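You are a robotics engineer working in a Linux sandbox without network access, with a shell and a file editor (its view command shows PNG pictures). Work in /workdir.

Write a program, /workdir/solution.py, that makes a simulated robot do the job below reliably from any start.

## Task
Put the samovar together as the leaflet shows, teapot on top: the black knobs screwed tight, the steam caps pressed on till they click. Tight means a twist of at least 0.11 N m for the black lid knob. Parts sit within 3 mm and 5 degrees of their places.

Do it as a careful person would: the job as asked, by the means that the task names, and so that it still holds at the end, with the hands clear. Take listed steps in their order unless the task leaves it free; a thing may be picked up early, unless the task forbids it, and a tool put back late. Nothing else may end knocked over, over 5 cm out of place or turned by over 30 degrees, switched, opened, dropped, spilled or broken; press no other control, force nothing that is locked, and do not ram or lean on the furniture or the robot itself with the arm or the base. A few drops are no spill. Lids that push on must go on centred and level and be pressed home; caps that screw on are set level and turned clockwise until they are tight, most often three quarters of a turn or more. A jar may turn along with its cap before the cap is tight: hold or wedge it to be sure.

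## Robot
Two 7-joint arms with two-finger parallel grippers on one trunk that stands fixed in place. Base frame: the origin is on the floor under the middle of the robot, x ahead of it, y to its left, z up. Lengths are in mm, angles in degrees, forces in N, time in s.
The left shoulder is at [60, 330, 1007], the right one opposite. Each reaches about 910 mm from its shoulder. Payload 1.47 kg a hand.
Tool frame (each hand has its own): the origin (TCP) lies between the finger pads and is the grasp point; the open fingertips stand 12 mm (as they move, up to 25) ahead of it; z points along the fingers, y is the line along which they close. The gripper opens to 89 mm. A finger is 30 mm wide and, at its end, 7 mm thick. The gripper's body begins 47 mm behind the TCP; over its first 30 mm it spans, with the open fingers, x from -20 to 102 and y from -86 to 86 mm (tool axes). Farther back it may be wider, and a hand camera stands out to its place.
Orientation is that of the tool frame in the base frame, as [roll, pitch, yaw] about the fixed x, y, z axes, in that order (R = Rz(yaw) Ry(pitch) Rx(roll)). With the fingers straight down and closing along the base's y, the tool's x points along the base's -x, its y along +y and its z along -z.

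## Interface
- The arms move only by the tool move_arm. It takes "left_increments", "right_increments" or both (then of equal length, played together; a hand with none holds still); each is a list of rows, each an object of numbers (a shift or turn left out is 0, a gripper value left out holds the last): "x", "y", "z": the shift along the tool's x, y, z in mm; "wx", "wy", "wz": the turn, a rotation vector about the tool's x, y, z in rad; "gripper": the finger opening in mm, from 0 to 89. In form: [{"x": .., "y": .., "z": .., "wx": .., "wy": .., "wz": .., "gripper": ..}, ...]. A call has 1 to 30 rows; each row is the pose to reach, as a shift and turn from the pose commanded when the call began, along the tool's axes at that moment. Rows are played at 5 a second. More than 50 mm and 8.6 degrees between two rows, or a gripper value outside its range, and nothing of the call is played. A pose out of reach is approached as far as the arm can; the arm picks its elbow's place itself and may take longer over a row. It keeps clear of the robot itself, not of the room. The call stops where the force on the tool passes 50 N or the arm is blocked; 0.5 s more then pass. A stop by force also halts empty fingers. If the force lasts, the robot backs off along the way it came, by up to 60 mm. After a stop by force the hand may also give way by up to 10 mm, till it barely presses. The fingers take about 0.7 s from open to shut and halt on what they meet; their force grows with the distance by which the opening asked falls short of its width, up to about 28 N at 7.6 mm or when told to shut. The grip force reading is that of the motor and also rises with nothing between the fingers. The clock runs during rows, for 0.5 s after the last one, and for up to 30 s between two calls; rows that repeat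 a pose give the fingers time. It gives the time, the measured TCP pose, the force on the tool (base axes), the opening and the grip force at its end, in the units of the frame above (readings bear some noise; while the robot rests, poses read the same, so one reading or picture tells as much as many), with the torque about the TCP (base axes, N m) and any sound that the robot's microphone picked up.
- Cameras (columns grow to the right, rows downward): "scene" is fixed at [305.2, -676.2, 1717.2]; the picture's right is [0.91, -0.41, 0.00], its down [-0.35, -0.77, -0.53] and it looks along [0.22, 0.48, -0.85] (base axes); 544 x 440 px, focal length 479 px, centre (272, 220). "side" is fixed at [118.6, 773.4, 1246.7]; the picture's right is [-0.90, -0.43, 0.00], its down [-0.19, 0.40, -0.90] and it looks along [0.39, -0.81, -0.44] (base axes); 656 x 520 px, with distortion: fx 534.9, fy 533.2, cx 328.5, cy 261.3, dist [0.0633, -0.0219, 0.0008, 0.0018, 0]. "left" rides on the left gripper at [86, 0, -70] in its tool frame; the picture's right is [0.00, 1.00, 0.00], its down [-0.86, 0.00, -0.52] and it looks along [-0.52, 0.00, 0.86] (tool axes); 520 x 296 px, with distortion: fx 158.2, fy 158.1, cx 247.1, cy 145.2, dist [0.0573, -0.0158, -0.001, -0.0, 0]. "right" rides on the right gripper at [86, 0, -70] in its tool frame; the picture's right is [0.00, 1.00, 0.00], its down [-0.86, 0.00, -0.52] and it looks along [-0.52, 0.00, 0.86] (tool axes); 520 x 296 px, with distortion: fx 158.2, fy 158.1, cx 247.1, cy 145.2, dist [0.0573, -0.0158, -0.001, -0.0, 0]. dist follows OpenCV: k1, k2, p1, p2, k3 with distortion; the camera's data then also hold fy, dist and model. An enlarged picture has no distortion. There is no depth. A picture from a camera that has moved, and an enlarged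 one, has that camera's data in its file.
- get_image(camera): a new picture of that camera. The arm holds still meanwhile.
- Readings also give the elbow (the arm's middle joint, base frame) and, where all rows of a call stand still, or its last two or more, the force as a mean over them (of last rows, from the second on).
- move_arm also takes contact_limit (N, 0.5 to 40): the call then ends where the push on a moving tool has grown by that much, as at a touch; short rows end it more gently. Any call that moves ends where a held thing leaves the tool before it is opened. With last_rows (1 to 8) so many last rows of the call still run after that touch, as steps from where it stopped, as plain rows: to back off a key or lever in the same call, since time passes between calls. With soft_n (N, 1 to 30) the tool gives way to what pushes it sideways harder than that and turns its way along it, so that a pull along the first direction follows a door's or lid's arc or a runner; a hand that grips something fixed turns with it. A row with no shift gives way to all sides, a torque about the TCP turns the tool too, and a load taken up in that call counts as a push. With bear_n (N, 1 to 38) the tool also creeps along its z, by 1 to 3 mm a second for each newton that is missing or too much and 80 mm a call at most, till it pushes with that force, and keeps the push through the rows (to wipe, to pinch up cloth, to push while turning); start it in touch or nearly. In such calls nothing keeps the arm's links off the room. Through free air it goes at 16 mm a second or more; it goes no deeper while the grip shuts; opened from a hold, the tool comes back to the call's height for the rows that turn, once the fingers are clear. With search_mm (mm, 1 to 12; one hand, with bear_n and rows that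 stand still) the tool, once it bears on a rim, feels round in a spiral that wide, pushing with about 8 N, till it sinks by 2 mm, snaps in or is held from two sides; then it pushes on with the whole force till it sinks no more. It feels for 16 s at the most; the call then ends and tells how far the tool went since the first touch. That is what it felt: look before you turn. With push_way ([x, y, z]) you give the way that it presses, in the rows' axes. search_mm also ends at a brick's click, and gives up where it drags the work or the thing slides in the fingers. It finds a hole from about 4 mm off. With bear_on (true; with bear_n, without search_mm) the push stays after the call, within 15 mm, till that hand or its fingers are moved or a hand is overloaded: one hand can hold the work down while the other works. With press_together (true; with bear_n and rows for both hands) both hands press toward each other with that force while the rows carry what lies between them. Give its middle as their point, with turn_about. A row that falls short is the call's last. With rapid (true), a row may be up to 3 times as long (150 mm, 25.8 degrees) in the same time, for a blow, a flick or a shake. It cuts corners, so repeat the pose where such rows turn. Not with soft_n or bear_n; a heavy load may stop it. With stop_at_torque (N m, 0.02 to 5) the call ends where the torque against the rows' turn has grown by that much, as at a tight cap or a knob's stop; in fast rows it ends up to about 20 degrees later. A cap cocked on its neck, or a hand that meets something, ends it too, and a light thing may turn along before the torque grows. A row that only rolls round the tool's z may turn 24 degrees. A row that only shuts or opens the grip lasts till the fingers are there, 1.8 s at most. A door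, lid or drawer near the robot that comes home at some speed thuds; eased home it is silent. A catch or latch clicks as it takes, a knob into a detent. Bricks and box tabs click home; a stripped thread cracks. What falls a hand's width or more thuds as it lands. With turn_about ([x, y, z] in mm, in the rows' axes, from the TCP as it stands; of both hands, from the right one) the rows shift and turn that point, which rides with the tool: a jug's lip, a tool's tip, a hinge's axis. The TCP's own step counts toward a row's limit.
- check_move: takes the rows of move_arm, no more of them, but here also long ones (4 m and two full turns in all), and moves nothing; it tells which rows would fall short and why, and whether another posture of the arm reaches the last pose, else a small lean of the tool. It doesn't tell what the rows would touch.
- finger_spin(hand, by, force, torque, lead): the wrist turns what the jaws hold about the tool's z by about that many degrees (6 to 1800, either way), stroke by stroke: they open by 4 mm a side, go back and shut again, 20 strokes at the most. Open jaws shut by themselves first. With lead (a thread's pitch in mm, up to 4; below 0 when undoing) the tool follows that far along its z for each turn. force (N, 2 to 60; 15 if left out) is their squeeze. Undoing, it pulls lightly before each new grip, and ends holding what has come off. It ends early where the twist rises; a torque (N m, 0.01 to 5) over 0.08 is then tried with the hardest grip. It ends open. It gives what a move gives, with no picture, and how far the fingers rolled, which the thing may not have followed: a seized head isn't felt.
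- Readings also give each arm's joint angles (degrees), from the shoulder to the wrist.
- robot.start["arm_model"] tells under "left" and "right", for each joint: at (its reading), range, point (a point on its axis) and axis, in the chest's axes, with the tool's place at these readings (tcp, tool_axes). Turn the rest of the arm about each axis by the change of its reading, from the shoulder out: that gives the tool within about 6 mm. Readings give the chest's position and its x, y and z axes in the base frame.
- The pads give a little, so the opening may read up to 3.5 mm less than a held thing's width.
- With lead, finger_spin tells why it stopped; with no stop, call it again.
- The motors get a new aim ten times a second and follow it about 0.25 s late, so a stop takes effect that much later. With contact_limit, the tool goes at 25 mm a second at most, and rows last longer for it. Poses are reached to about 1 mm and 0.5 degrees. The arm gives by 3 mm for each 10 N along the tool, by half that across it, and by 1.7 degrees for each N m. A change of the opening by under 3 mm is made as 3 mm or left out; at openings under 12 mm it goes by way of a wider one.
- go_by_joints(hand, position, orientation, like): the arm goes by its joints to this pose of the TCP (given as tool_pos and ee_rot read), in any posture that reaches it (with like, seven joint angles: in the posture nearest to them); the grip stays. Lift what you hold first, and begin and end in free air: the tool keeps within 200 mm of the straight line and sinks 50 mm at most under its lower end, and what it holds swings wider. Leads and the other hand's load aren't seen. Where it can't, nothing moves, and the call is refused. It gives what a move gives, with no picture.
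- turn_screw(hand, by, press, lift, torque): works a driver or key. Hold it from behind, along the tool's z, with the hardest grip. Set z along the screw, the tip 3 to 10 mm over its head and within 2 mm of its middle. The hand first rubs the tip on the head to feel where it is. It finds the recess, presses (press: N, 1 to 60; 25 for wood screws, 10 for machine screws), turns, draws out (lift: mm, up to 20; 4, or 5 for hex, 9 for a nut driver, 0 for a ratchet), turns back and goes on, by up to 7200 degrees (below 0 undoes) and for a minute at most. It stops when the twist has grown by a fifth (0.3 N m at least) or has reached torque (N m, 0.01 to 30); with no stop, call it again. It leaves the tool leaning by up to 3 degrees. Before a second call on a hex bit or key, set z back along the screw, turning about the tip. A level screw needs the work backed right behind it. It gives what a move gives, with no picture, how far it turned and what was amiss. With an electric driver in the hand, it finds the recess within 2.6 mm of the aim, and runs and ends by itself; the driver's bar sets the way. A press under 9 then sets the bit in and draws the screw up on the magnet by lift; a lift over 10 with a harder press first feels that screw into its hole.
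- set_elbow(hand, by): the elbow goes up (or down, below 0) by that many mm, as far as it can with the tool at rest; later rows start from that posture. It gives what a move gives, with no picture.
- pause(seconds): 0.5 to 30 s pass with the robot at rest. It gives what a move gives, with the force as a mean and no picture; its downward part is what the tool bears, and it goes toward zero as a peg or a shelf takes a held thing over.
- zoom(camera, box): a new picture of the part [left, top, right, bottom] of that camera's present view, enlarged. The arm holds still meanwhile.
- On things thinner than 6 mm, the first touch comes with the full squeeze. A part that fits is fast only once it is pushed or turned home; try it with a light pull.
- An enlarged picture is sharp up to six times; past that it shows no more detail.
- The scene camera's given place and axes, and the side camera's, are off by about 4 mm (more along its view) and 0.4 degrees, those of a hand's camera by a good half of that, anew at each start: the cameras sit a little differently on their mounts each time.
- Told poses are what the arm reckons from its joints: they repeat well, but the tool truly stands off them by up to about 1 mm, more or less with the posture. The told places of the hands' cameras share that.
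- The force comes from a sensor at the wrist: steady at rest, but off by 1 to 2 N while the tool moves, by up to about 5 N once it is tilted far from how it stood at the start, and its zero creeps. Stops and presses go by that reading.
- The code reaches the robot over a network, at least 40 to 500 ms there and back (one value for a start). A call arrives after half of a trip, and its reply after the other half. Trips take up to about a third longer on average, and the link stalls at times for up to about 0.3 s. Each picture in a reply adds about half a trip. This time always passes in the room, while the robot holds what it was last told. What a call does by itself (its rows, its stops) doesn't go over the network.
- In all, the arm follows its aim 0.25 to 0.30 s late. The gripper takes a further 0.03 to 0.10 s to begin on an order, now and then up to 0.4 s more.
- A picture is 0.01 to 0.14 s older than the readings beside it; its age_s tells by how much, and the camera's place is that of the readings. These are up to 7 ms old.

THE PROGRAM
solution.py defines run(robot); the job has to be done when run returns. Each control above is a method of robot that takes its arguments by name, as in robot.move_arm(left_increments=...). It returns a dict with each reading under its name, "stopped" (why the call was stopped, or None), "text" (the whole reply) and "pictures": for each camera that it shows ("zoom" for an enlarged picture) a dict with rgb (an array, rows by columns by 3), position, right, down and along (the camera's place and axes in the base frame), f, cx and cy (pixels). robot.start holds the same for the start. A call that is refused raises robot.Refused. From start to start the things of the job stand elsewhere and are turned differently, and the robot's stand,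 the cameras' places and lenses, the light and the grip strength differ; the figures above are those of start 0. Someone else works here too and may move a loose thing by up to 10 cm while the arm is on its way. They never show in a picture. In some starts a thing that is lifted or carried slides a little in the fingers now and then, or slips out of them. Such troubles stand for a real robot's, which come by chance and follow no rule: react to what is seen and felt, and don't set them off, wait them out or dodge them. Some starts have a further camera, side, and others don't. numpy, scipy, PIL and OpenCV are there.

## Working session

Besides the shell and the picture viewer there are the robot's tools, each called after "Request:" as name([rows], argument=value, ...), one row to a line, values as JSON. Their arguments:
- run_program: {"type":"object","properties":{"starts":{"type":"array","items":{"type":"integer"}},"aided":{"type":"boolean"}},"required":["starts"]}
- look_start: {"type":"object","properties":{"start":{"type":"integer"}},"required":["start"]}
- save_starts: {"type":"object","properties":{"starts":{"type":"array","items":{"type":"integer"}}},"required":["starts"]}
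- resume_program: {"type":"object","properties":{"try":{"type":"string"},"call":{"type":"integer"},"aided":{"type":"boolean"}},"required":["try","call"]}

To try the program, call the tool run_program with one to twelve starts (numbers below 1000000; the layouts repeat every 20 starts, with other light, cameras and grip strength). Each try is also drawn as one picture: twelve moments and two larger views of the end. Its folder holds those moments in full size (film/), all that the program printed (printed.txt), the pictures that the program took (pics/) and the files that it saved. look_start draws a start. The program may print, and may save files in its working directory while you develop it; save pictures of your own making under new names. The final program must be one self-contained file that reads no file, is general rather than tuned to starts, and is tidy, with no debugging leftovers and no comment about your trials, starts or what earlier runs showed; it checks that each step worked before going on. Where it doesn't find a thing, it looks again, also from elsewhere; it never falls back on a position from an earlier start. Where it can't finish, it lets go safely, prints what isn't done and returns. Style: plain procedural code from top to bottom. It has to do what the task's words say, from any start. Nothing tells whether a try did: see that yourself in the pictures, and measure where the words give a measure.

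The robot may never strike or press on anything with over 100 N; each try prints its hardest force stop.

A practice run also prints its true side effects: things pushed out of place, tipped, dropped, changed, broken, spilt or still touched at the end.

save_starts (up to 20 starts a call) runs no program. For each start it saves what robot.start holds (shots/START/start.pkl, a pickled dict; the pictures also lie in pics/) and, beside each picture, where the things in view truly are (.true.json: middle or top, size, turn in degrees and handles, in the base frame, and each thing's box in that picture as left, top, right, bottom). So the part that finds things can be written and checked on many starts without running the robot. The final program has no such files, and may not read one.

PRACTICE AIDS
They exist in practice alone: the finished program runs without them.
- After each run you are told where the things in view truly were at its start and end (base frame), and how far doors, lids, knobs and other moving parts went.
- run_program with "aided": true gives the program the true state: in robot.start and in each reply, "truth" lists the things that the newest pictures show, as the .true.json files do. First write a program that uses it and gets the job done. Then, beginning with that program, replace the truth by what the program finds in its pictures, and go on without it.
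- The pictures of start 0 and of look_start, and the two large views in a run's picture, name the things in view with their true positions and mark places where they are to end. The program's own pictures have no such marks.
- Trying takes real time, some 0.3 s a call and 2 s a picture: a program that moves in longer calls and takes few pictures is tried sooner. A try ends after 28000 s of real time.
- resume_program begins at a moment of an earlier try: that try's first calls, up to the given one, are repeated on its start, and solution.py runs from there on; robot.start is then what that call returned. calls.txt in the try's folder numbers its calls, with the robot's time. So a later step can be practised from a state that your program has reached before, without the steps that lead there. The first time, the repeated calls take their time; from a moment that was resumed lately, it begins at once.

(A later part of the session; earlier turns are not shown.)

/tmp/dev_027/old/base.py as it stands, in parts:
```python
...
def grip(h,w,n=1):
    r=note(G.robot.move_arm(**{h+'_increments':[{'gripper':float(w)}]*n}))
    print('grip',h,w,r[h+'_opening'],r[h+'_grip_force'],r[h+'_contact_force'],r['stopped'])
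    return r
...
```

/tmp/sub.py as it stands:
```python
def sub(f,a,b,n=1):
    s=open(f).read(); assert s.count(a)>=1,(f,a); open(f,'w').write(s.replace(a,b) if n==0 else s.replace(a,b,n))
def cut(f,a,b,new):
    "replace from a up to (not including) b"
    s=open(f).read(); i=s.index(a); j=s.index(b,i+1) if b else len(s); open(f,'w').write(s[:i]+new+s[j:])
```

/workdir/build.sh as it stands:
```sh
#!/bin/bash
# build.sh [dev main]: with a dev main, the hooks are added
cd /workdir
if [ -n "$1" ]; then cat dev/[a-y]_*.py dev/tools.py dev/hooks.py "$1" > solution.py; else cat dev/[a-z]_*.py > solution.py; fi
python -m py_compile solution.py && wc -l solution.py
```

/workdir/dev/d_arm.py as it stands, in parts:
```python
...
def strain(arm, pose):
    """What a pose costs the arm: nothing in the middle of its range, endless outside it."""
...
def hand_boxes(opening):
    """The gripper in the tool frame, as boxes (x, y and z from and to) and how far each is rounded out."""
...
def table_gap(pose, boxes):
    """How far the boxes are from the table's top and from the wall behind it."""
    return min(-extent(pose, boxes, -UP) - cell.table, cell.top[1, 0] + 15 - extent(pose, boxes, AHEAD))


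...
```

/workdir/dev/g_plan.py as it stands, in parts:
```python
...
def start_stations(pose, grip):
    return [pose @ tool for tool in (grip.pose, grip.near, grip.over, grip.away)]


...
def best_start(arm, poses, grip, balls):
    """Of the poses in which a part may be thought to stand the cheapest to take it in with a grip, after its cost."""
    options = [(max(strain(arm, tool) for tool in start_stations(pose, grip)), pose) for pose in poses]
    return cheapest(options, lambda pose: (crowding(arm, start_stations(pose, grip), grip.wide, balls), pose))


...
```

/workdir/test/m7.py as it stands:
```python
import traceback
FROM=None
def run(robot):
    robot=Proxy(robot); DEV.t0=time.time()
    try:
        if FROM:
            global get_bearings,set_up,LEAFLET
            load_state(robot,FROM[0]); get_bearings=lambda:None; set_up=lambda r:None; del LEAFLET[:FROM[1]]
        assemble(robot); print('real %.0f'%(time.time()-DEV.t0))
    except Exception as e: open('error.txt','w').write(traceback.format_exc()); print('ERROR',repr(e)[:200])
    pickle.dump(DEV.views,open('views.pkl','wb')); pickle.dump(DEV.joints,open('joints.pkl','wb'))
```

```bash
cd /workdir && cat > /tmp/e.py <<'E'
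exec(open('/tmp/sub.py').read())
f='dev/g_plan.py'
sub(f,'''    options = [(max(strain(arm, tool) for tool in start_stations(pose, grip)), pose) for pose in poses]
''','''    options = [(max(strain(arm, tool) for tool in start_stations(pose, grip)), pose) for pose in poses
               if table_gap(pose @ grip.pose, hand_boxes(grip.width)) > 0]
''')
E
export OMP_NUM_THREADS=1; (K=6 timeout 280 python test/right.py knob cap "teapot lid" plug > /tmp/p1.txt 2>&1 & K=6 timeout 280 python test/right.py strainer teapot crown basket > /tmp/p2.txt 2>&1; wait); cat /tmp/p1.txt /tmp/p2.txt | cut -c1-180; python /tmp/e.py;  (K=6 timeout 280 python test/right.py knob cap "teapot lid" plug > /tmp/p1.txt 2>&1 & K=6 timeout 280 python test/right.py strainer teapot crown basket > /tmp/p2.txt 2>&1; wait); echo AFTER; cat /tmp/p1.txt /tmp/p2.txt | cut -c1-180
```

```text
knob rests [0, 72, 89, 180] tip 23
   72 72,0 0 0 0 0 10 165s
   89 89,7 89,7 89,7 0 89,0 0 62s
cap rests [0, 89, 144, 180] tip 47
   89 17 17 0 16 17 17 13s
teapot lid rests [0, 136, 180] tip 84
strainer rests [0, 84, 180] tip 40
   84 0 0 0 22 0 0 10s
teapot rests [0, 70, 70, 116, 116, 180] tip 40
   70 0 0 0 8 0 0 46s
   70 9 0 0 0 0 0 47s
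   116 21 116,21 116,21 116,21 116,21 21 49s
   116 116,21 21 116,116,21 21 116,21 116,21 43s
crown rests [0, 72, 180] tip 41
   72 11 10 10 72,10 10 10 15s
basket rests [0, 88, 180] tip 16
   88 0 NONE(234,-48) 0 88,0 0 NONE(205,-32) 46s
AFTER
knob rests [0, 72, 89, 180] tip 23
   72 72,0 0 0 0 0 10 144s
   89 89,7 89,7 89,7 0 89,0 0 62s
cap rests [0, 89, 144, 180] tip 47
   89 17 17 0 16 17 17 11s
teapot lid rests [0, 136, 180] tip 84
strainer rests [0, 84, 180] tip 40
   84 0 0 0 22 0 0 7s
teapot rests [0, 70, 70, 116, 116, 180] tip 40
   70 0 0 0 8 0 0 39s
   70 9 0 0 0 0 0 42s
   116 21 116,21 116,21 116,21 116,21 21 53s
   116 116,21 21 116,116,21 21 116,21 116,21 50s
crown rests [0, 72, 180] tip 41
   72 11 10 10 72,10 10 10 17s
basket rests [0, 88, 180] tip 16
   88 0 NONE(234,-48) 0 88,0 0 NONE(205,-32) 48s
```

```bash
cd /workdir && ./build.sh test/m7.py; export OMP_NUM_THREADS=1; (K=5 timeout 400 python test/right.py "teapot lid" > /tmp/p1.txt 2>&1 & K=5 timeout 400 python test/right.py plug tube pan lid > /tmp/p2.txt 2>&1; wait); cat /tmp/p1.txt /tmp/p2.txt | cut -c1-180
```

```text
2421 solution.py
teapot lid rests [0, 136, 180] tip 84
   136 41 41 41 90,41 NONE(-85,-3) 68s
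plug rests [0, 100, 180] tip 12
   100 4 4 100,4 100,4 100,4 26s
tube rests [0, 89] tip 17
   89 0 0 0 0 89,0 10s
pan rests [0, 89, 89, 89, 180] tip 74
   89 NONE(59,-64) NONE(-228,19) NONE(-23,-275) NONE(10,-127) NONE(-61,-123) 117s
   89 89,NONE(-51,-193) 89,NONE(57,-231) 0 0 0 111s
```

Request:
run_program(starts=[92,93,94,95,96,97,98,99,104,105,109,111])

```text
start 92: the program ran to its end; ended at 976 s after 562 calls; force stops 0; side effects: none; picture: runs/029_start92/film.png
truly, at the start (base frame, mm): ash pan middle [429.0, -241.0, 749.0], turned -93.0 degrees; samovar tap plug middle [499.0, -239.0, 769.0], turned 57.0 degrees; copper fire tube middle [294.0, 354.0, 812.0], turned 78.0 degrees; charcoal basket middle [282.0, 435.0, 796.0], turned -122.0 degrees; brass samovar lid middle [421.0, 245.0, 755.0], turned -88.0 degrees; brass teapot crown middle [625.0, 110.0, 765.0], turned -113.0 degrees; green teapot middle [319.0, -288.0, 771.0], turned -94.0 degrees; tea strainer middle [475.0, -452.0, 762.0], turned 90.0 degrees; green teapot lid middle [242.0, -11.0, 755.0], turned -124.0 degrees; black lid knob middle [499.0, 123.0, 753.0], turned -13.0 degrees; black lid knob middle [282.0, 291.0, 753.0], turned -100.0 degrees; copper steam cap middle [280.0, 148.0, 748.0], turned 70.0 degrees; copper steam cap middle [335.0, 127.0, 748.0], turned -12.0 degrees; brass samovar boiler middle [408.0, -10.0, 827.0], turned -90.0 degrees
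truly, at the end (base frame, mm): ash pan middle [445.0, -45.0, 762.0], turned -90.0 degrees; samovar tap plug middle [337.0, -10.0, 845.0], turned -90.0 degrees; copper fire tube middle [445.0, -9.0, 882.0], turned 71.0 degrees; charcoal basket middle [445.0, -10.0, 911.0], turned -84.0 degrees; brass samovar lid middle [446.0, -10.0, 923.0], turned -89.0 degrees; brass teapot crown middle [445.0, -10.0, 963.0], turned -120.0 degrees; green teapot middle [445.0, -10.0, 1005.0], turned -90.0 degrees; tea strainer middle [445.0, -10.0, 1025.0], turned 168.0 degrees; green teapot lid middle [446.0, -10.0, 1055.0], turned -78.0 degrees; black lid knob middle [445.0, 38.0, 933.0], turned 52.0 degrees; black lid knob middle [446.0, -58.0, 933.0], turned -171.0 degrees; copper steam cap middle [398.0, -10.0, 927.0], turned -65.0 degrees; copper steam cap middle [494.0, -9.0, 927.0], turned -16.0 degrees; foil-wrapped kebab middle [235.0, -900.0, 755.0], turned -6.0 degrees
Done: the samovar is put together.

start 93: the program ran to its end; ended at 915 s after 505 calls; force stops 0; side effects: none; picture: runs/029_start93/film.png
truly, at the start (base frame, mm): ash pan middle [583.0, -144.0, 749.0], turned 86.0 degrees; samovar tap plug middle [394.0, 167.0, 769.0], turned 162.0 degrees; copper fire tube middle [788.0, 40.0, 812.0], turned 157.0 degrees; charcoal basket middle [730.0, 116.0, 796.0], turned -15.0 degrees; brass samovar lid middle [457.0, 335.0, 755.0], turned -79.0 degrees; brass teapot crown middle [787.0, 333.0, 765.0], turned -112.0 degrees; green teapot middle [449.0, -248.0, 771.0], turned 167.0 degrees; tea strainer middle [559.0, -368.0, 762.0], turned 34.0 degrees; green teapot lid middle [375.0, 1.0, 755.0], turned 162.0 degrees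; black lid knob middle [442.0, -160.0, 753.0], turned -9.0 degrees; black lid knob middle [364.0, -118.0, 753.0], turned 132.0 degrees; copper steam cap middle [453.0, 199.0, 748.0], turned -113.0 degrees; copper steam cap middle [710.0, 167.0, 748.0], turned 80.0 degrees; brass samovar boiler middle [558.0, 40.0, 827.0], turned -90.0 degrees; samovar leaflet middle [781.0, -288.0, 873.0], turned -89.0 degrees
truly, at the end (base frame, mm): ash pan middle [596.0, 6.0, 762.0], turned -90.0 degrees; samovar tap plug middle [487.0, 40.0, 845.0], turned -90.0 degrees; copper fire tube middle [595.0, 40.0, 883.0], turned -176.0 degrees; charcoal basket middle [596.0, 39.0, 911.0], turned -60.0 degrees; brass samovar lid middle [596.0, 40.0, 923.0], turned -89.0 degrees; brass teapot crown middle [596.0, 39.0, 963.0], turned -104.0 degrees; green teapot middle [596.0, 39.0, 1005.0], turned -89.0 degrees; tea strainer middle [596.0, 40.0, 1025.0], turned 65.0 degrees; green teapot lid middle [597.0, 40.0, 1055.0], turned 107.0 degrees; black lid knob middle [597.0, -8.0, 933.0], turned -127.0 degrees; black lid knob middle [595.0, 88.0, 933.0], turned 32.0 degrees; copper steam cap middle [548.0, 39.0, 927.0], turned 92.0 degrees; copper steam cap middle [644.0, 40.0, 927.0], turned 74.0 degrees; foil-wrapped kebab middle [385.0, -850.0, 755.0], turned -6.0 degrees
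Done: the samovar is put together.

start 94: the program ran to its end; ended at 1409 s after 724 calls; force stops 0; side effects: none; picture: runs/029_start94/film.png
truly, at the start (base frame, mm): ash pan middle [559.0, -353.0, 749.0], turned -172.0 degrees; samovar tap plug middle [398.0, -85.0, 769.0], turned 47.0 degrees; copper fire tube middle [724.0, -55.0, 812.0], turned 125.0 degrees; charcoal basket middle [555.0, 406.0, 796.0], turned -87.0 degrees; brass samovar lid middle [499.0, 160.0, 755.0], turned -178.0 degrees; brass teapot crown middle [651.0, 148.0, 765.0], turned 66.0 degrees; green teapot middle [414.0, -384.0, 771.0], turned -84.0 degrees; tea strainer middle [516.0, -444.0, 762.0], turned -91.0 degrees; green teapot lid middle [626.0, -256.0, 755.0], turned -93.0 degrees; black lid knob middle [383.0, 173.0, 753.0], turned -155.0 degrees; black lid knob middle [353.0, 318.0, 753.0], turned -108.0 degrees; copper steam cap middle [619.0, 350.0, 748.0], turned 94.0 degrees; copper steam cap middle [423.0, 349.0, 748.0], turned -124.0 degrees; brass samovar boiler middle [558.0, -60.0, 827.0], turned -90.0 degrees
truly, at the end (base frame, mm): ash pan middle [595.0, -95.0, 762.0], turned -90.0 degrees; samovar tap plug middle [487.0, -60.0, 845.0], turned -90.0 degrees; copper fire tube middle [595.0, -60.0, 883.0], turned 107.0 degrees; charcoal basket middle [595.0, -60.0, 911.0], turned -169.0 degrees; brass samovar lid middle [595.0, -60.0, 923.0], turned -92.0 degrees; brass teapot crown middle [596.0, -60.0, 963.0], turned 27.0 degrees; green teapot middle [596.0, -60.0, 1005.0], turned -90.0 degrees; tea strainer middle [596.0, -60.0, 1025.0], turned -68.0 degrees; green teapot lid middle [596.0, -59.0, 1055.0], turned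 -159.0 degrees; black lid knob middle [594.0, -108.0, 933.0], turned -171.0 degrees; black lid knob middle [597.0, -12.0, 933.0], turned -7.0 degrees; copper steam cap middle [548.0, -58.0, 927.0], turned -65.0 degrees; copper steam cap middle [643.0, -62.0, 927.0], turned 142.0 degrees
Trouble with the steam cap: it is not where it was
Trouble with the steam cap: it does not slide home
Done: the samovar is put together.

start 95: the program ran to its end; ended at 1266 s after 721 calls; force stops 0; side effects: none; picture: runs/029_start95/film.png
truly, at the start (base frame, mm): ash pan middle [498.0, -316.0, 749.0], turned -109.0 degrees; samovar tap plug middle [269.0, -116.0, 769.0], turned 3.0 degrees; copper fire tube middle [356.0, 289.0, 812.0], turned 133.0 degrees; charcoal basket middle [298.0, 81.0, 796.0], turned 98.0 degrees; brass samovar lid middle [635.0, 141.0, 755.0], turned 155.0 degrees; brass teapot crown middle [550.0, 303.0, 765.0], turned -23.0 degrees; green teapot middle [340.0, -312.0, 771.0], turned -160.0 degrees; tea strainer middle [509.0, -479.0, 762.0], turned -30.0 degrees; green teapot lid middle [412.0, -540.0, 755.0], turned 60.0 degrees; black lid knob middle [297.0, 354.0, 753.0], turned 78.0 degrees; black lid knob middle [424.0, 260.0, 753.0], turned -135.0 degrees; copper steam cap middle [393.0, 86.0, 748.0], turned 117.0 degrees; copper steam cap middle [427.0, 387.0, 748.0], turned -54.0 degrees; brass samovar boiler middle [458.0, -60.0, 827.0], turned -90.0 degrees; samovar leaflet middle [694.0, -390.0, 873.0], turned -90.0 degrees
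truly, at the end (base frame, mm): ash pan middle [495.0, -95.0, 762.0], turned -90.0 degrees; samovar tap plug middle [387.0, -61.0, 845.0], turned -90.0 degrees; copper fire tube middle [496.0, -60.0, 882.0], turned -91.0 degrees; charcoal basket middle [495.0, -60.0, 911.0], turned 156.0 degrees; brass samovar lid middle [496.0, -61.0, 923.0], turned -90.0 degrees; brass teapot crown middle [495.0, -61.0, 963.0], turned -151.0 degrees; green teapot middle [495.0, -60.0, 1005.0], turned -89.0 degrees; tea strainer middle [496.0, -60.0, 1025.0], turned -123.0 degrees; green teapot lid middle [496.0, -61.0, 1055.0], turned -92.0 degrees; black lid knob middle [495.0, -109.0, 933.0], turned 56.0 degrees; black lid knob middle [496.0, -13.0, 933.0], turned -46.0 degrees; copper steam cap middle [448.0, -60.0, 927.0], turned -76.0 degrees; copper steam cap middle [544.0, -61.0, 927.0], turned -156.0 degrees
Trouble with the charcoal basket: stopped in row 4 (right hand): the held thing left the tool
Trouble with the teapot lid: stopped in row 6 (right hand): the held thing left the tool
Done: the samovar is put together.

start 96: the program ran to its end; ended at 940 s after 516 calls; force stops 0; side effects: none; picture: runs/029_start96/film.png
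truly, at the start (base frame, mm): ash pan middle [579.0, -293.0, 749.0], turned -108.0 degrees; samovar tap plug middle [665.0, -280.0, 769.0], turned -130.0 degrees; copper fire tube middle [485.0, -204.0, 812.0], turned 73.0 degrees; charcoal basket middle [633.0, 112.0, 796.0], turned 161.0 degrees; brass samovar lid middle [451.0, 371.0, 755.0], turned -30.0 degrees; brass teapot crown middle [645.0, 295.0, 765.0], turned 30.0 degrees; green teapot middle [456.0, -416.0, 771.0], turned 93.0 degrees; tea strainer middle [591.0, -434.0, 762.0], turned 156.0 degrees; green teapot lid middle [610.0, -554.0, 755.0], turned -2.0 degrees; black lid knob middle [500.0, 175.0, 753.0], turned -137.0 degrees; black lid knob middle [419.0, 41.0, 753.0], turned -163.0 degrees; copper steam cap middle [535.0, 91.0, 748.0], turned -153.0 degrees; copper steam cap middle [725.0, 65.0, 748.0], turned 120.0 degrees; brass samovar boiler middle [558.0, -60.0, 827.0], turned -90.0 degrees
truly, at the end (base frame, mm): ash pan middle [596.0, -94.0, 762.0], turned -90.0 degrees; samovar tap plug middle [487.0, -60.0, 845.0], turned 89.0 degrees; copper fire tube middle [596.0, -59.0, 883.0], turned 115.0 degrees; charcoal basket middle [595.0, -59.0, 911.0], turned 137.0 degrees; brass samovar lid middle [596.0, -60.0, 923.0], turned 91.0 degrees; brass teapot crown middle [596.0, -60.0, 963.0], turned -25.0 degrees; green teapot middle [596.0, -59.0, 1005.0], turned -90.0 degrees; tea strainer middle [596.0, -59.0, 1025.0], turned 167.0 degrees; green teapot lid middle [596.0, -59.0, 1055.0], turned 10.0 degrees; black lid knob middle [595.0, -12.0, 933.0], turned -45.0 degrees; black lid knob middle [597.0, -108.0, 933.0], turned 111.0 degrees; copper steam cap middle [548.0,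 -61.0, 927.0], turned -40.0 degrees; copper steam cap middle [644.0, -59.0, 927.0], turned 143.0 degrees
Trouble with the fire tube: stopped in row 3 (right hand): the held thing left the tool
Done: the samovar is put together.

start 97: the program ran to its end; ended at 1387 s after 804 calls; force stops 0; side effects: none; picture: runs/029_start97/film.png
truly, at the start (base frame, mm): ash pan middle [469.0, -161.0, 749.0], turned -87.0 degrees; samovar tap plug middle [218.0, -75.0, 769.0], turned 2.0 degrees; copper fire tube middle [582.0, 186.0, 812.0], turned -57.0 degrees; charcoal basket middle [450.0, 215.0, 796.0], turned 176.0 degrees; brass samovar lid middle [324.0, 350.0, 755.0], turned 176.0 degrees; brass teapot crown middle [655.0, 313.0, 765.0], turned -84.0 degrees; green teapot middle [241.0, -274.0, 771.0], turned 16.0 degrees; tea strainer middle [443.0, -364.0, 762.0], turned 105.0 degrees; green teapot lid middle [384.0, -188.0, 755.0], turned -104.0 degrees; black lid knob middle [222.0, 231.0, 753.0], turned -155.0 degrees; black lid knob middle [215.0, 397.0, 753.0], turned 109.0 degrees; copper steam cap middle [520.0, 339.0, 748.0], turned -61.0 degrees; copper steam cap middle [230.0, 66.0, 748.0], turned -166.0 degrees; brass samovar boiler middle [408.0, 40.0, 827.0], turned -90.0 degrees; samovar leaflet middle [637.0, -324.0, 873.0], turned -91.0 degrees
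truly, at the end (base frame, mm): ash pan middle [445.0, 5.0, 762.0], turned -90.0 degrees; samovar tap plug middle [337.0, 40.0, 845.0], turned -90.0 degrees; copper fire tube middle [445.0, 41.0, 883.0], turned -57.0 degrees; charcoal basket middle [445.0, 41.0, 911.0], turned -150.0 degrees; brass samovar lid middle [444.0, 41.0, 923.0], turned 91.0 degrees; brass teapot crown middle [444.0, 41.0, 963.0], turned 113.0 degrees; green teapot middle [445.0, 40.0, 1005.0], turned -90.0 degrees; tea strainer middle [445.0, 41.0, 1025.0], turned 138.0 degrees; green teapot lid middle [445.0, 41.0, 1055.0], turned -146.0 degrees; black lid knob middle [444.0, 88.0, 933.0], turned -24.0 degrees; black lid knob middle [445.0, -7.0, 933.0], turned 4.0 degrees; copper steam cap middle [396.0, 40.0, 927.0], turned 111.0 degrees; copper steam cap middle [492.0, 41.0, 927.0], turned 166.0 degrees; foil-wrapped kebab middle [235.0, -850.0, 755.0], turned -6.0 degrees
Done: the samovar is put together.

start 98: the program ran to its end; ended at 1110 s after 513 calls; force stops 0; side effects: none; picture: runs/029_start98/film.png
truly, at the start (base frame, mm): ash pan middle [522.0, -158.0, 749.0], turned 82.0 degrees; samovar tap plug middle [347.0, 98.0, 769.0], turned 40.0 degrees; copper fire tube middle [728.0, 54.0, 812.0], turned 29.0 degrees; charcoal basket middle [440.0, 247.0, 796.0], turned 112.0 degrees; brass samovar lid middle [611.0, 388.0, 755.0], turned 166.0 degrees; brass teapot crown middle [421.0, 395.0, 765.0], turned -152.0 degrees; green teapot middle [388.0, -272.0, 771.0], turned -9.0 degrees; tea strainer middle [542.0, -280.0, 762.0], turned 126.0 degrees; green teapot lid middle [429.0, -142.0, 755.0], turned 109.0 degrees; black lid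 knob middle [429.0, 518.0, 753.0], turned 157.0 degrees; black lid knob middle [315.0, 414.0, 753.0], turned -9.0 degrees; copper steam cap middle [365.0, 273.0, 748.0], turned 160.0 degrees; copper steam cap middle [702.0, 132.0, 748.0], turned -135.0 degrees; brass samovar boiler middle [508.0, 90.0, 827.0], turned -90.0 degrees
truly, at the end (base frame, mm): ash pan middle [545.0, 55.0, 762.0], turned -90.0 degrees; samovar tap plug middle [437.0, 90.0, 845.0], turned 90.0 degrees; copper fire tube middle [545.0, 90.0, 882.0], turned 67.0 degrees; charcoal basket middle [546.0, 90.0, 911.0], turned 113.0 degrees; brass samovar lid middle [545.0, 89.0, 923.0], turned 91.0 degrees; brass teapot crown middle [546.0, 90.0, 963.0], turned -151.0 degrees; green teapot middle [546.0, 90.0, 1005.0], turned -89.0 degrees; tea strainer middle [546.0, 90.0, 1025.0], turned 150.0 degrees; green teapot lid middle [547.0, 89.0, 1055.0], turned -175.0 degrees; black lid knob middle [546.0, 41.0, 933.0], turned 54.0 degrees; black lid knob middle [545.0, 137.0, 933.0], turned 64.0 degrees; copper steam cap middle [593.0, 90.0, 927.0], turned 166.0 degrees; copper steam cap middle [497.0, 88.0, 927.0], turned -51.0 degrees; foil-wrapped kebab middle [335.0, -800.0, 755.0], turned -6.0 degrees
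Trouble with the tea strainer: it is not where it was
Done: the samovar is put together.

start 99: the program ran to its end; ended at 996 s after 521 calls; force stops 0; side effects: none; picture: runs/029_start99/film.png
truly, at the start (base frame, mm): ash pan middle [582.0, -141.0, 749.0], turned -79.0 degrees; samovar tap plug middle [359.0, -55.0, 769.0], turned -135.0 degrees; copper fire tube middle [346.0, 128.0, 812.0], turned 48.0 degrees; charcoal basket middle [725.0, 298.0, 796.0], turned -158.0 degrees; brass samovar lid middle [421.0, 282.0, 755.0], turned -82.0 degrees; brass teapot crown middle [525.0, 482.0, 765.0], turned 86.0 degrees; green teapot middle [481.0, -281.0, 771.0], turned 9.0 degrees; tea strainer middle [549.0, -417.0, 762.0], turned 119.0 degrees; green teapot lid middle [467.0, -128.0, 755.0], turned 97.0 degrees; black lid knob middle [355.0, -162.0, 753.0], turned -91.0 degrees; black lid knob middle [536.0, 241.0, 753.0], turned -80.0 degrees; copper steam cap middle [342.0, 3.0, 748.0], turned 54.0 degrees; copper steam cap middle [537.0, 306.0, 748.0], turned 134.0 degrees; brass samovar boiler middle [508.0, 40.0, 827.0], turned -90.0 degrees
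truly, at the end (base frame, mm): ash pan middle [546.0, 5.0, 762.0], turned -90.0 degrees; samovar tap plug middle [437.0, 40.0, 845.0], turned -90.0 degrees; copper fire tube middle [545.0, 40.0, 882.0], turned 52.0 degrees; charcoal basket middle [545.0, 39.0, 911.0], turned -158.0 degrees; brass samovar lid middle [545.0, 39.0, 923.0], turned -89.0 degrees; brass teapot crown middle [545.0, 40.0, 963.0], turned -40.0 degrees; green teapot middle [545.0, 40.0, 1005.0], turned -90.0 degrees; tea strainer middle [545.0, 39.0, 1025.0], turned 160.0 degrees; green teapot lid middle [545.0, 39.0, 1055.0], turned 45.0 degrees; black lid knob middle [546.0, -9.0, 933.0], turned -77.0 degrees; black lid knob middle [544.0, 87.0, 933.0], turned 11.0 degrees; copper steam cap middle [593.0, 40.0, 927.0], turned -8.0 degrees; copper steam cap middle [497.0, 38.0, 927.0], turned -21.0 degrees; foil-wrapped kebab middle [335.0, -850.0, 755.0], turned -6.0 degrees
Done: the samovar is put together.

start 104: the program ran to its end; ended at 1436 s after 845 calls; force stops 0; side effects: none; picture: runs/029_start104/film.png
truly, at the start (base frame, mm): ash pan middle [549.0, -111.0, 749.0], turned -62.0 degrees; samovar tap plug middle [317.0, 35.0, 769.0], turned 50.0 degrees; copper fire tube middle [604.0, 305.0, 812.0], turned -66.0 degrees; charcoal basket middle [604.0, 226.0, 796.0], turned 1.0 degrees; brass samovar lid middle [395.0, 288.0, 755.0], turned 93.0 degrees; brass teapot crown middle [486.0, 505.0, 765.0], turned -2.0 degrees; green teapot middle [502.0, -341.0, 771.0], turned -153.0 degrees; tea strainer middle [328.0, -179.0, 762.0], turned 160.0 degrees; green teapot lid middle [689.0, 116.0, 755.0], turned -114.0 degrees; black lid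 knob middle [573.0, 405.0, 753.0], turned 10.0 degrees; black lid knob middle [297.0, -82.0, 753.0], turned -18.0 degrees; copper steam cap middle [327.0, 434.0, 748.0], turned 135.0 degrees; copper steam cap middle [341.0, 145.0, 748.0], turned 19.0 degrees; brass samovar boiler middle [508.0, 90.0, 827.0], turned -90.0 degrees; samovar leaflet middle [731.0, -274.0, 873.0], turned -91.0 degrees
truly, at the end (base frame, mm): ash pan middle [545.0, 55.0, 762.0], turned -90.0 degrees; samovar tap plug middle [437.0, 90.0, 845.0], turned 89.0 degrees; copper fire tube middle [545.0, 90.0, 882.0], turned -69.0 degrees; charcoal basket middle [546.0, 90.0, 911.0], turned -24.0 degrees; brass samovar lid middle [545.0, 89.0, 923.0], turned 91.0 degrees; brass teapot crown middle [546.0, 90.0, 963.0], turned -4.0 degrees; green teapot middle [546.0, 90.0, 1005.0], turned -89.0 degrees; tea strainer middle [546.0, 90.0, 1025.0], turned 166.0 degrees; green teapot lid middle [547.0, 90.0, 1055.0], turned -105.0 degrees; black lid knob middle [544.0, 137.0, 933.0], turned 115.0 degrees; black lid knob middle [546.0, 41.0, 933.0], turned -134.0 degrees; copper steam cap middle [497.0, 88.0, 927.0], turned 90.0 degrees; copper steam cap middle [593.0, 90.0, 927.0], turned 84.0 degrees; foil-wrapped kebab middle [335.0, -800.0, 755.0], turned -6.0 degrees
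Trouble with the steam cap: it does not slide home
Trouble with the steam cap: stopped in row 5 (left hand): the held thing left the tool
Trouble with the steam cap: the fingers met something
Done: the samovar is put together.

start 105: the program ran to its end; ended at 1012 s after 483 calls; force stops 0; side effects: none; picture: runs/029_start105/film.png
truly, at the start (base frame, mm): ash pan middle [560.0, -260.0, 749.0], turned -96.0 degrees; samovar tap plug middle [356.0, 137.0, 769.0], turned 40.0 degrees; copper fire tube middle [546.0, 332.0, 812.0], turned -97.0 degrees; charcoal basket middle [350.0, 330.0, 796.0], turned -82.0 degrees; brass samovar lid middle [507.0, 205.0, 755.0], turned -115.0 degrees; brass teapot crown middle [524.0, 500.0, 765.0], turned -177.0 degrees; green teapot middle [411.0, -321.0, 771.0], turned -87.0 degrees; tea strainer middle [541.0, -391.0, 762.0], turned -65.0 degrees; green teapot lid middle [320.0, -284.0, 755.0], turned 0.0 degrees; black lid knob middle [362.0, -66.0, 753.0], turned -2.0 degrees; black lid knob middle [425.0, 410.0, 753.0], turned -79.0 degrees; copper steam cap middle [313.0, 278.0, 748.0], turned 54.0 degrees; copper steam cap middle [304.0, 385.0, 748.0], turned 11.0 degrees; brass samovar boiler middle [508.0, -10.0, 827.0], turned -90.0 degrees
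truly, at the end (base frame, mm): ash pan middle [545.0, -44.0, 762.0], turned -90.0 degrees; samovar tap plug middle [437.0, -10.0, 845.0], turned -90.0 degrees; copper fire tube middle [545.0, -10.0, 882.0], turned -153.0 degrees; charcoal basket middle [546.0, -10.0, 911.0], turned 114.0 degrees; brass samovar lid middle [545.0, -10.0, 923.0], turned 92.0 degrees; brass teapot crown middle [545.0, -9.0, 963.0], turned 72.0 degrees; green teapot middle [545.0, -9.0, 1005.0], turned -90.0 degrees; tea strainer middle [545.0, -8.0, 1025.0], turned -61.0 degrees; green teapot lid middle [545.0, -9.0, 1055.0], turned 157.0 degrees; black lid knob middle [547.0, -58.0, 933.0], turned -159.0 degrees; black lid knob middle [544.0, 38.0, 933.0], turned 21.0 degrees; copper steam cap middle [497.0, -12.0, 927.0], turned -113.0 degrees; copper steam cap middle [593.0, -9.0, 927.0], turned 125.0 degrees; foil-wrapped kebab middle [335.0, -900.0, 755.0], turned -6.0 degrees
Done: the samovar is put together.

start 109: the program ran to its end; ended at 1642 s after 896 calls; force stops 0; side effects: none; picture: runs/029_start109/film.png
truly, at the start (base frame, mm): ash pan middle [376.0, -136.0, 749.0], turned 105.0 degrees; samovar tap plug middle [642.0, -379.0, 769.0], turned 168.0 degrees; copper fire tube middle [694.0, 168.0, 812.0], turned -66.0 degrees; charcoal basket middle [793.0, -11.0, 796.0], turned -149.0 degrees; brass samovar lid middle [454.0, 118.0, 755.0], turned -93.0 degrees; brass teapot crown middle [530.0, 358.0, 765.0], turned 175.0 degrees; green teapot middle [518.0, -351.0, 771.0], turned -134.0 degrees; tea strainer middle [607.0, -591.0, 762.0], turned 13.0 degrees; green teapot lid middle [383.0, -360.0, 755.0], turned -71.0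 degrees; black lid knob middle [419.0, 271.0, 753.0], turned 169.0 degrees; black lid knob middle [756.0, -90.0, 753.0], turned -148.0 degrees; copper steam cap middle [552.0, 184.0, 748.0], turned 120.0 degrees; copper steam cap middle [652.0, 268.0, 748.0], turned -153.0 degrees; brass samovar boiler middle [558.0, -110.0, 827.0], turned -90.0 degrees
truly, at the end (base frame, mm): ash pan middle [595.0, -145.0, 762.0], turned -90.0 degrees; samovar tap plug middle [487.0, -110.0, 845.0], turned 91.0 degrees; copper fire tube middle [595.0, -109.0, 882.0], turned -58.0 degrees; charcoal basket middle [595.0, -109.0, 911.0], turned -151.0 degrees; brass samovar lid middle [596.0, -109.0, 923.0], turned -89.0 degrees; brass teapot crown middle [596.0, -109.0, 963.0], turned 67.0 degrees; green teapot middle [596.0, -109.0, 1005.0], turned -89.0 degrees; tea strainer middle [596.0, -109.0, 1025.0], turned 37.0 degrees; green teapot lid middle [596.0, -110.0, 1055.0], turned -172.0 degrees; black lid knob middle [595.0, -61.0, 933.0], turned -89.0 degrees; black lid knob middle [596.0, -157.0, 933.0], turned -149.0 degrees; copper steam cap middle [548.0, -110.0, 927.0], turned 104.0 degrees; copper steam cap middle [644.0, -109.0, 927.0], turned -176.0 degrees
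Trouble with the fire tube: stopped in row 9 (left hand): the held thing left the tool
Trouble with the charcoal basket: the left hand fell short
Trouble with the lid knob: stopped in row 6 (right hand): the held thing left the tool
Trouble with the lid knob: stopped in row 6 (left hand): the held thing left the tool
Trouble with the steam cap: stopped in row 9 (right hand): the held thing left the tool
Done: the samovar is put together.

start 111: the program ran to its end; ended at 1141 s after 554 calls; force stops 0; side effects: none; picture: runs/029_start111/film.png
truly, at the start (base frame, mm): ash pan middle [383.0, -258.0, 749.0], turned -124.0 degrees; samovar tap plug middle [254.0, -2.0, 769.0], turned 126.0 degrees; copper fire tube middle [422.0, 276.0, 812.0], turned -88.0 degrees; charcoal basket middle [212.0, 149.0, 796.0], turned -51.0 degrees; brass samovar lid middle [300.0, 409.0, 755.0], turned 115.0 degrees; brass teapot crown middle [623.0, 84.0, 765.0], turned -53.0 degrees; green teapot middle [355.0, -444.0, 771.0], turned -75.0 degrees; tea strainer middle [477.0, -526.0, 762.0], turned 0.0 degrees; green teapot lid middle [611.0, -105.0, 755.0], turned 141.0 degrees; black lid knob middle [322.0, 226.0, 753.0], turned -153.0 degrees; black lid knob middle [391.0, 199.0, 753.0], turned -54.0 degrees; copper steam cap middle [214.0, -152.0, 748.0], turned -51.0 degrees; copper steam cap middle [530.0, 130.0, 748.0], turned 77.0 degrees; brass samovar boiler middle [408.0, -60.0, 827.0], turned -90.0 degrees
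truly, at the end (base frame, mm): ash pan middle [445.0, -93.0, 762.0], turned -90.0 degrees; samovar tap plug middle [337.0, -59.0, 845.0], turned 89.0 degrees; copper fire tube middle [446.0, -58.0, 882.0], turned -79.0 degrees; charcoal basket middle [446.0, -58.0, 911.0], turned 54.0 degrees; brass samovar lid middle [446.0, -59.0, 923.0], turned 91.0 degrees; brass teapot crown middle [446.0, -59.0, 963.0], turned -55.0 degrees; green teapot middle [447.0, -58.0, 1005.0], turned -90.0 degrees; tea strainer middle [447.0, -58.0, 1025.0], turned 83.0 degrees; green teapot lid middle [447.0, -58.0, 1055.0], turned -132.0 degrees; black lid knob middle [447.0, -107.0, 933.0], turned -89.0 degrees; black lid knob middle [445.0, -11.0, 933.0], turned 72.0 degrees; copper steam cap middle [398.0, -60.0, 927.0], turned 149.0 degrees; copper steam cap middle [494.0, -58.0, 927.0], turned 73.0 degrees
Done: the samovar is put together.
```

```bash
cd /workdir && ls && ls dev test && wc -l dev/[a-y]_*.py && ls -d runs/029*
```

```text
__pycache__
build.sh
dev
pics
runs
shots
show.sh
solution.py
start0
test
dev:
a_geo.py
b_parts.py
c_fit.py
d_arm.py
e_find.py
f_look.py
g_plan.py
h_work.py
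hooks.py
i_fasten.py
load.py
mont.py
old
rect.py
tools.py
y_job.py

test:
cal.py
cands.py
cstat.py
data.py
find.py
fk.py
flip.py
leaf.py
lying.py
m1.py
m10.py
m11.py
m2.py
m3.py
m4.py
m5.py
m6.py
m7.py
m8.py
m9.py
nearby.py
pan.py
plan.py
refine.py
right.py
sdata.py
see.py
see2.py
sfind.py
shares.py
spin.py
stud.py
table.py
templates.py
   234 dev/a_geo.py
    74 dev/b_parts.py
   189 dev/c_fit.py
   349 dev/d_arm.py
   343 dev/e_find.py
   205 dev/f_look.py
   335 dev/g_plan.py
   197 dev/h_work.py
   110 dev/i_fasten.py
   215 dev/y_job.py
  2251 total
runs/029_start104
runs/029_start105
runs/029_start109
runs/029_start111
runs/029_start92
runs/029_start93
runs/029_start94
runs/029_start95
runs/029_start96
runs/029_start97
runs/029_start98
runs/029_start99
```

```bash
cd /workdir && cat build.sh && cat test/m7.py && cat dev/y_job.py
```

```text
#!/bin/bash
# build.sh [dev main]: with a dev main, the hooks are added
cd /workdir
if [ -n "$1" ]; then cat dev/[a-y]_*.py dev/tools.py dev/hooks.py "$1" > solution.py; else cat dev/[a-z]_*.py > solution.py; fi
python -m py_compile solution.py && wc -l solution.py
import traceback
FROM=None
def run(robot):
    robot=Proxy(robot); DEV.t0=time.time()
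    try:
        if FROM:
            global get_bearings,set_up,LEAFLET
            load_state(robot,FROM[0]); get_bearings=lambda:None; set_up=lambda r:None; del LEAFLET[:FROM[1]]
        assemble(robot); print('real %.0f'%(time.time()-DEV.t0))
    except Exception as e: open('error.txt','w').write(traceback.format_exc()); print('ERROR',repr(e)[:200])
    pickle.dump(DEV.views,open('views.pkl','wb')); pickle.dump(DEV.joints,open('joints.pkl','wb'))


# ---------------------------------------------------------------- the job

def step(name, host, seat, entry, guides, mouth, span, side=None, way=UP, peek=0, near=4, beyond=6, play=0,
         fasten=None):
    """A step of the leaflet: a part goes on its host. Places and directions are in the host's frame.

    seat, entry, way: where it ends, how far it slides to get there, and the way back out
    guides, mouth, span: the parts that lead it in, and where and how widely to look at those
    side, peek: the side for the camera, and how far to move on to see past the part
    near, beyond, play: how near to its seat it has to get, how far past that to aim, how far it may be set aside
    fasten: what makes it fast there
    """
    return SimpleNamespace(**locals())


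ON_LID, CHIMNEY = ("lid", "knob", "cap"), ("tube", "basket")
LEAFLET = [
    step("plug", "boiler", TAP_AT @ shift(z=75.6) @ turn(z=90), 24, ("boiler",), (-108, 0, 95), 30, side=180),
    step("pan", "boiler", shift(0, -34.4, 13.2) @ turn(z=-90), 84, ("boiler",), (0, -53, 22), 40, way=(0, -1, 0),
         near=8, beyond=1, fasten=fasten_pan),
    step("tube", "boiler", shift(z=70), 105, ("boiler",), (0, 0, 140), 50),
    step("basket", "tube", shift(z=45), 100, ("tube",), (0, 0, 145), 30),
    step("lid", "boiler", shift(z=168), 59, CHIMNEY, (0, 0, 227), 28, peek=75, near=3),
    *[step("knob", "lid", stud @ shift(z=10.5), 11, ON_LID, (0, 0, 15), 66, bearing(stud[:2, 3]), near=7,
           fasten=fasten_knob) for stud in STUDS],
    *[step("cap", "lid", vent @ shift(z=10.5), 9, ON_LID, (0, 0, 15), 66, bearing(vent[:2, 3]), near=7,
           fasten=fasten_cap) for vent in VENTS],
    step("crown", "lid", shift(z=30), 29, CHIMNEY, (0, 0, 55), 28, peek=35),
    step("teapot", "crown", shift(z=36) @ turn(z=90), 14, ("crown",), (0, 0, 45), 45, play=0.8),
    step("strainer", "teapot", shift(z=29), 34, ("teapot",), (0, 0, 55), 42, play=0.9),
    step("teapot lid", "strainer", shift(z=37), 7, ("teapot", "strainer"), (0, 0, 35), 42, near=3.5,
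         play=0.5),
]
# The order in which things are looked for: those that are easy to tell apart come first.
THINGS = ("leaflet", "boiler", "lid", "teapot", "tube", "crown", "pan", "basket", "strainer", "teapot lid", "ring",
          "plug", "knob", "knob", "cap", "cap")
MISHAPS = 6


def loose(name):
    """A part of that name that is still to be fitted; upright ones first."""
    parts = [thing for thing in accounted() if thing.name == name and not thing.fitted]
    if not parts:
        raise Trouble("it is not to be found")
    return min(parts, key=lambda thing: lean(thing.pose) > 10)


def goal_of(task):
    """A step in the base frame."""
    host = fitted(task.host).pose
    goal = SimpleNamespace(step=task, **vars(task))
    goal.pose, goal.mouth, goal.way = host @ task.seat, place(host, task.mouth), host[:3, :3] @ task.way
    if task.name == "lid":
        goal.pose[:2, 3] = goal.mouth[:2] = fitted("tube").pose[:2, 3]
    if task.name == "teapot":
        goal.pose[:3, :3] = (cell.boiler.pose @ task.seat)[:3, :3]
    if task.side is not None:
        goal.side = task.side + bearing(host[:3, 0])
    return goal


def relay(move):
    """Take a part from one place on the table to another."""
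    arm, thing = move.arm, move.thing
    take(move)
    lift(arm, thing, thing.pose @ move.grip.away)
    set_down(arm, move.end)
    if lean(move.start) > 10:
        examine(thing, True)


def mount_part(move):
    """Put a part in its seat, fasten it and check it. One that is there already is turned, fastened or seated anew."""
    arm, thing, goal = move.arm, move.thing, move.goal
    take(move)
    offset = thing.pose[:3, 3] - move.end[:3, 3]
    if not thing.seated and length(offset) < 4:
        if SYMMETRY[thing.name] == ROUND and not goal.fasten:
            move.end = min(alike(thing.name, move.end), key=lambda pose: length(difference(thing.pose, pose)[3:]))
        play(arm, [move.end @ inverse(arm.hold)] * 2, contact_limit=8)
    elif not (thing.seated and goal.fasten):
        to_go = goal.entry + 15 - offset @ goal.way
        engaged = length(np.cross(offset, goal.way)) < 8 and to_go > 15
        lift(arm, thing, drawn_out(goal, arm.aim, to_go) if engaged else thing.pose @ move.grip.away)
        seat = slide_home(arm, goal, move.end)
        move.end = raised(seat, move.end[2, 3] - seat[2, 3])
    thing.pose, thing.seated, arm.load, arm.way_out = move.end, True, None, [backed(arm.aim, 40)]
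    if goal.fasten:
        goal.fasten(arm, thing, goal)
    let_go(arm)
    inspect(arm, thing)
    thing.fitted = True


def lower(arm):
    """Lower what the fingers have caught until it touches something, and let it go there."""
    play(arm, [raised(arm.pose, cell.table - arm.pose[2, 3])], 8, contact_limit=3)
    fingers(arm, arm.opening + 8)
    arm.way_out = None
    play(arm, [backed(arm.aim, 60)], contact_limit=12)


def free_hand(move):
    """Back the working hand out of where it is, put back what it still holds, and park it."""
    arm = cell.working
    if arm is None:
        return
    order("pause", seconds=1)
    if arm.load and (arm.knocked or not max(arm.shut - 5, 3) < arm.opening < arm.shut + 5):
        if arm.opening > 3:
            lower(arm)
        arm.load.missing, arm.load, cell.fell = True, None, True
    if arm.way_out:
        if not arm.load and 3 < arm.opening < arm.grip.slack - 2:
            fingers(arm, arm.grip.slack)
        if play(arm, arm.way_out, contact_limit=12)["stopped"] and arm.load:
            arm.load.seated = True
            let_go(arm)
    if arm.load:
        set_down(arm, way_down(arm) if aloft(arm.load.name, move.start) else move.start)
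    park(arm)


def recover(move, goal):
    """After a mishap see where everything is now. A part that is nowhere on the table may be in its seat."""
    free_hand(move)
    if not (move and move.thing.seated):
        search(goal=goal)
    if move and move.thing.missing and move.goal.host:
        move.thing.missing, move.thing.seated = False, True


def do_step(task):
    """Bring a part to its place, through whatever goes wrong on the way. Tells whether it got there."""
    move, mishaps, upset = None, 0, False
    for _ in range(3 * MISHAPS):
        try:
            if upset:
                recover(move, goal_of(task))
                upset = False
            if not (move and move.thing.seated):
                move = next_move(loose(task.name), goal_of(task))
            if move.goal.host:
                mount_part(move)
                return True
            relay(move)
        except Trouble as trouble:
            print(f"Trouble with the {PARTS[task.name].title}: {trouble}")
            mishaps, upset = mishaps + 1, True
            if mishaps > MISHAPS:
                break
    give_up(move)
    return False


def check_plug():
    """What falls may hit the tap plug. If that has been turned out of true, it no longer counts as fitted."""
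    arm, plug, cell.fell = cell.working, cell.plug, False
    cloud = place(plug.pose, CLOUDS["plug"])
    if overlook(arm, cloud.mean(0), 200, 0):
        poses = [plug.pose @ turn(z=angle) for angle in range(0, 180, 15)]
        pose, share = best_fit(look_at(arm, cloud), SHAPES["plug"], poses, (2, 2, 1.5, 1, 1, 6), screens(arm, plug), 5)
        if share > 0.5 and abs(wrap(difference(goal_of(LEAFLET[0]).pose, pose)[5], 180)) > 5:
            plug.pose, plug.fitted, plug.seated = pose, False, False


def give_up(move):
    """Put down what is held, if need be right where it is."""
    arm = cell.working
    if not succeeds(lambda: free_hand(move), 1) and arm.load:
        succeeds(lambda: lower(arm), 1)
        arm.load = None


def set_up(robot):
    start = robot.start
    cell.robot, cell.working, cell.table, cell.heard, cell.fell = robot, None, TABLE_HEIGHT, "", False
    cell.things = [SimpleNamespace(name=name, pose=None, missing=True, seated=False, fitted=name == "boiler")
                   for name in THINGS]
    cell.leaflet, cell.boiler, cell.plug = (cell.things[THINGS.index(name)] for name in ("leaflet", "boiler", "plug"))
    cell.arms = {hand: SimpleNamespace(hand=hand, side=side, load=None, way_out=None, shunned=[])
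                 for hand, side in (("left", 1), ("right", -1))}
    note(start)
    for hand, arm in cell.arms.items():
        arm.shoulder = np.array(start["chest position"]) + start["arm_model"][hand]["point"][0]
        arm.aim, arm.lens = arm.pose, start["pictures"][hand]
        arm.mount = inverse(arm.pose) @ camera_pose(arm.lens)


def succeeds(action, times):
    """Try something up to so many times. Tells whether it worked."""
    for _ in range(times):
        try:
            action()
            return True
        except Trouble as trouble:
            print(f"Trouble: {trouble}")
    return False


def assemble(robot):
    set_up(robot)
    left = list(LEAFLET)
    if succeeds(get_bearings, 3):
        while left and do_step(left[0]):
            left.pop(0)
            if cell.fell and succeeds(check_plug, 1) and not cell.plug.fitted:
                left.insert(0, LEAFLET[0])
    succeeds(lambda: cell.working and park(cell.working), 2)
    if left:
        print("Not done: " + ", ".join(PARTS[task.name].title for task in left))
    else:
        print("Done: the samovar is put together.")
```

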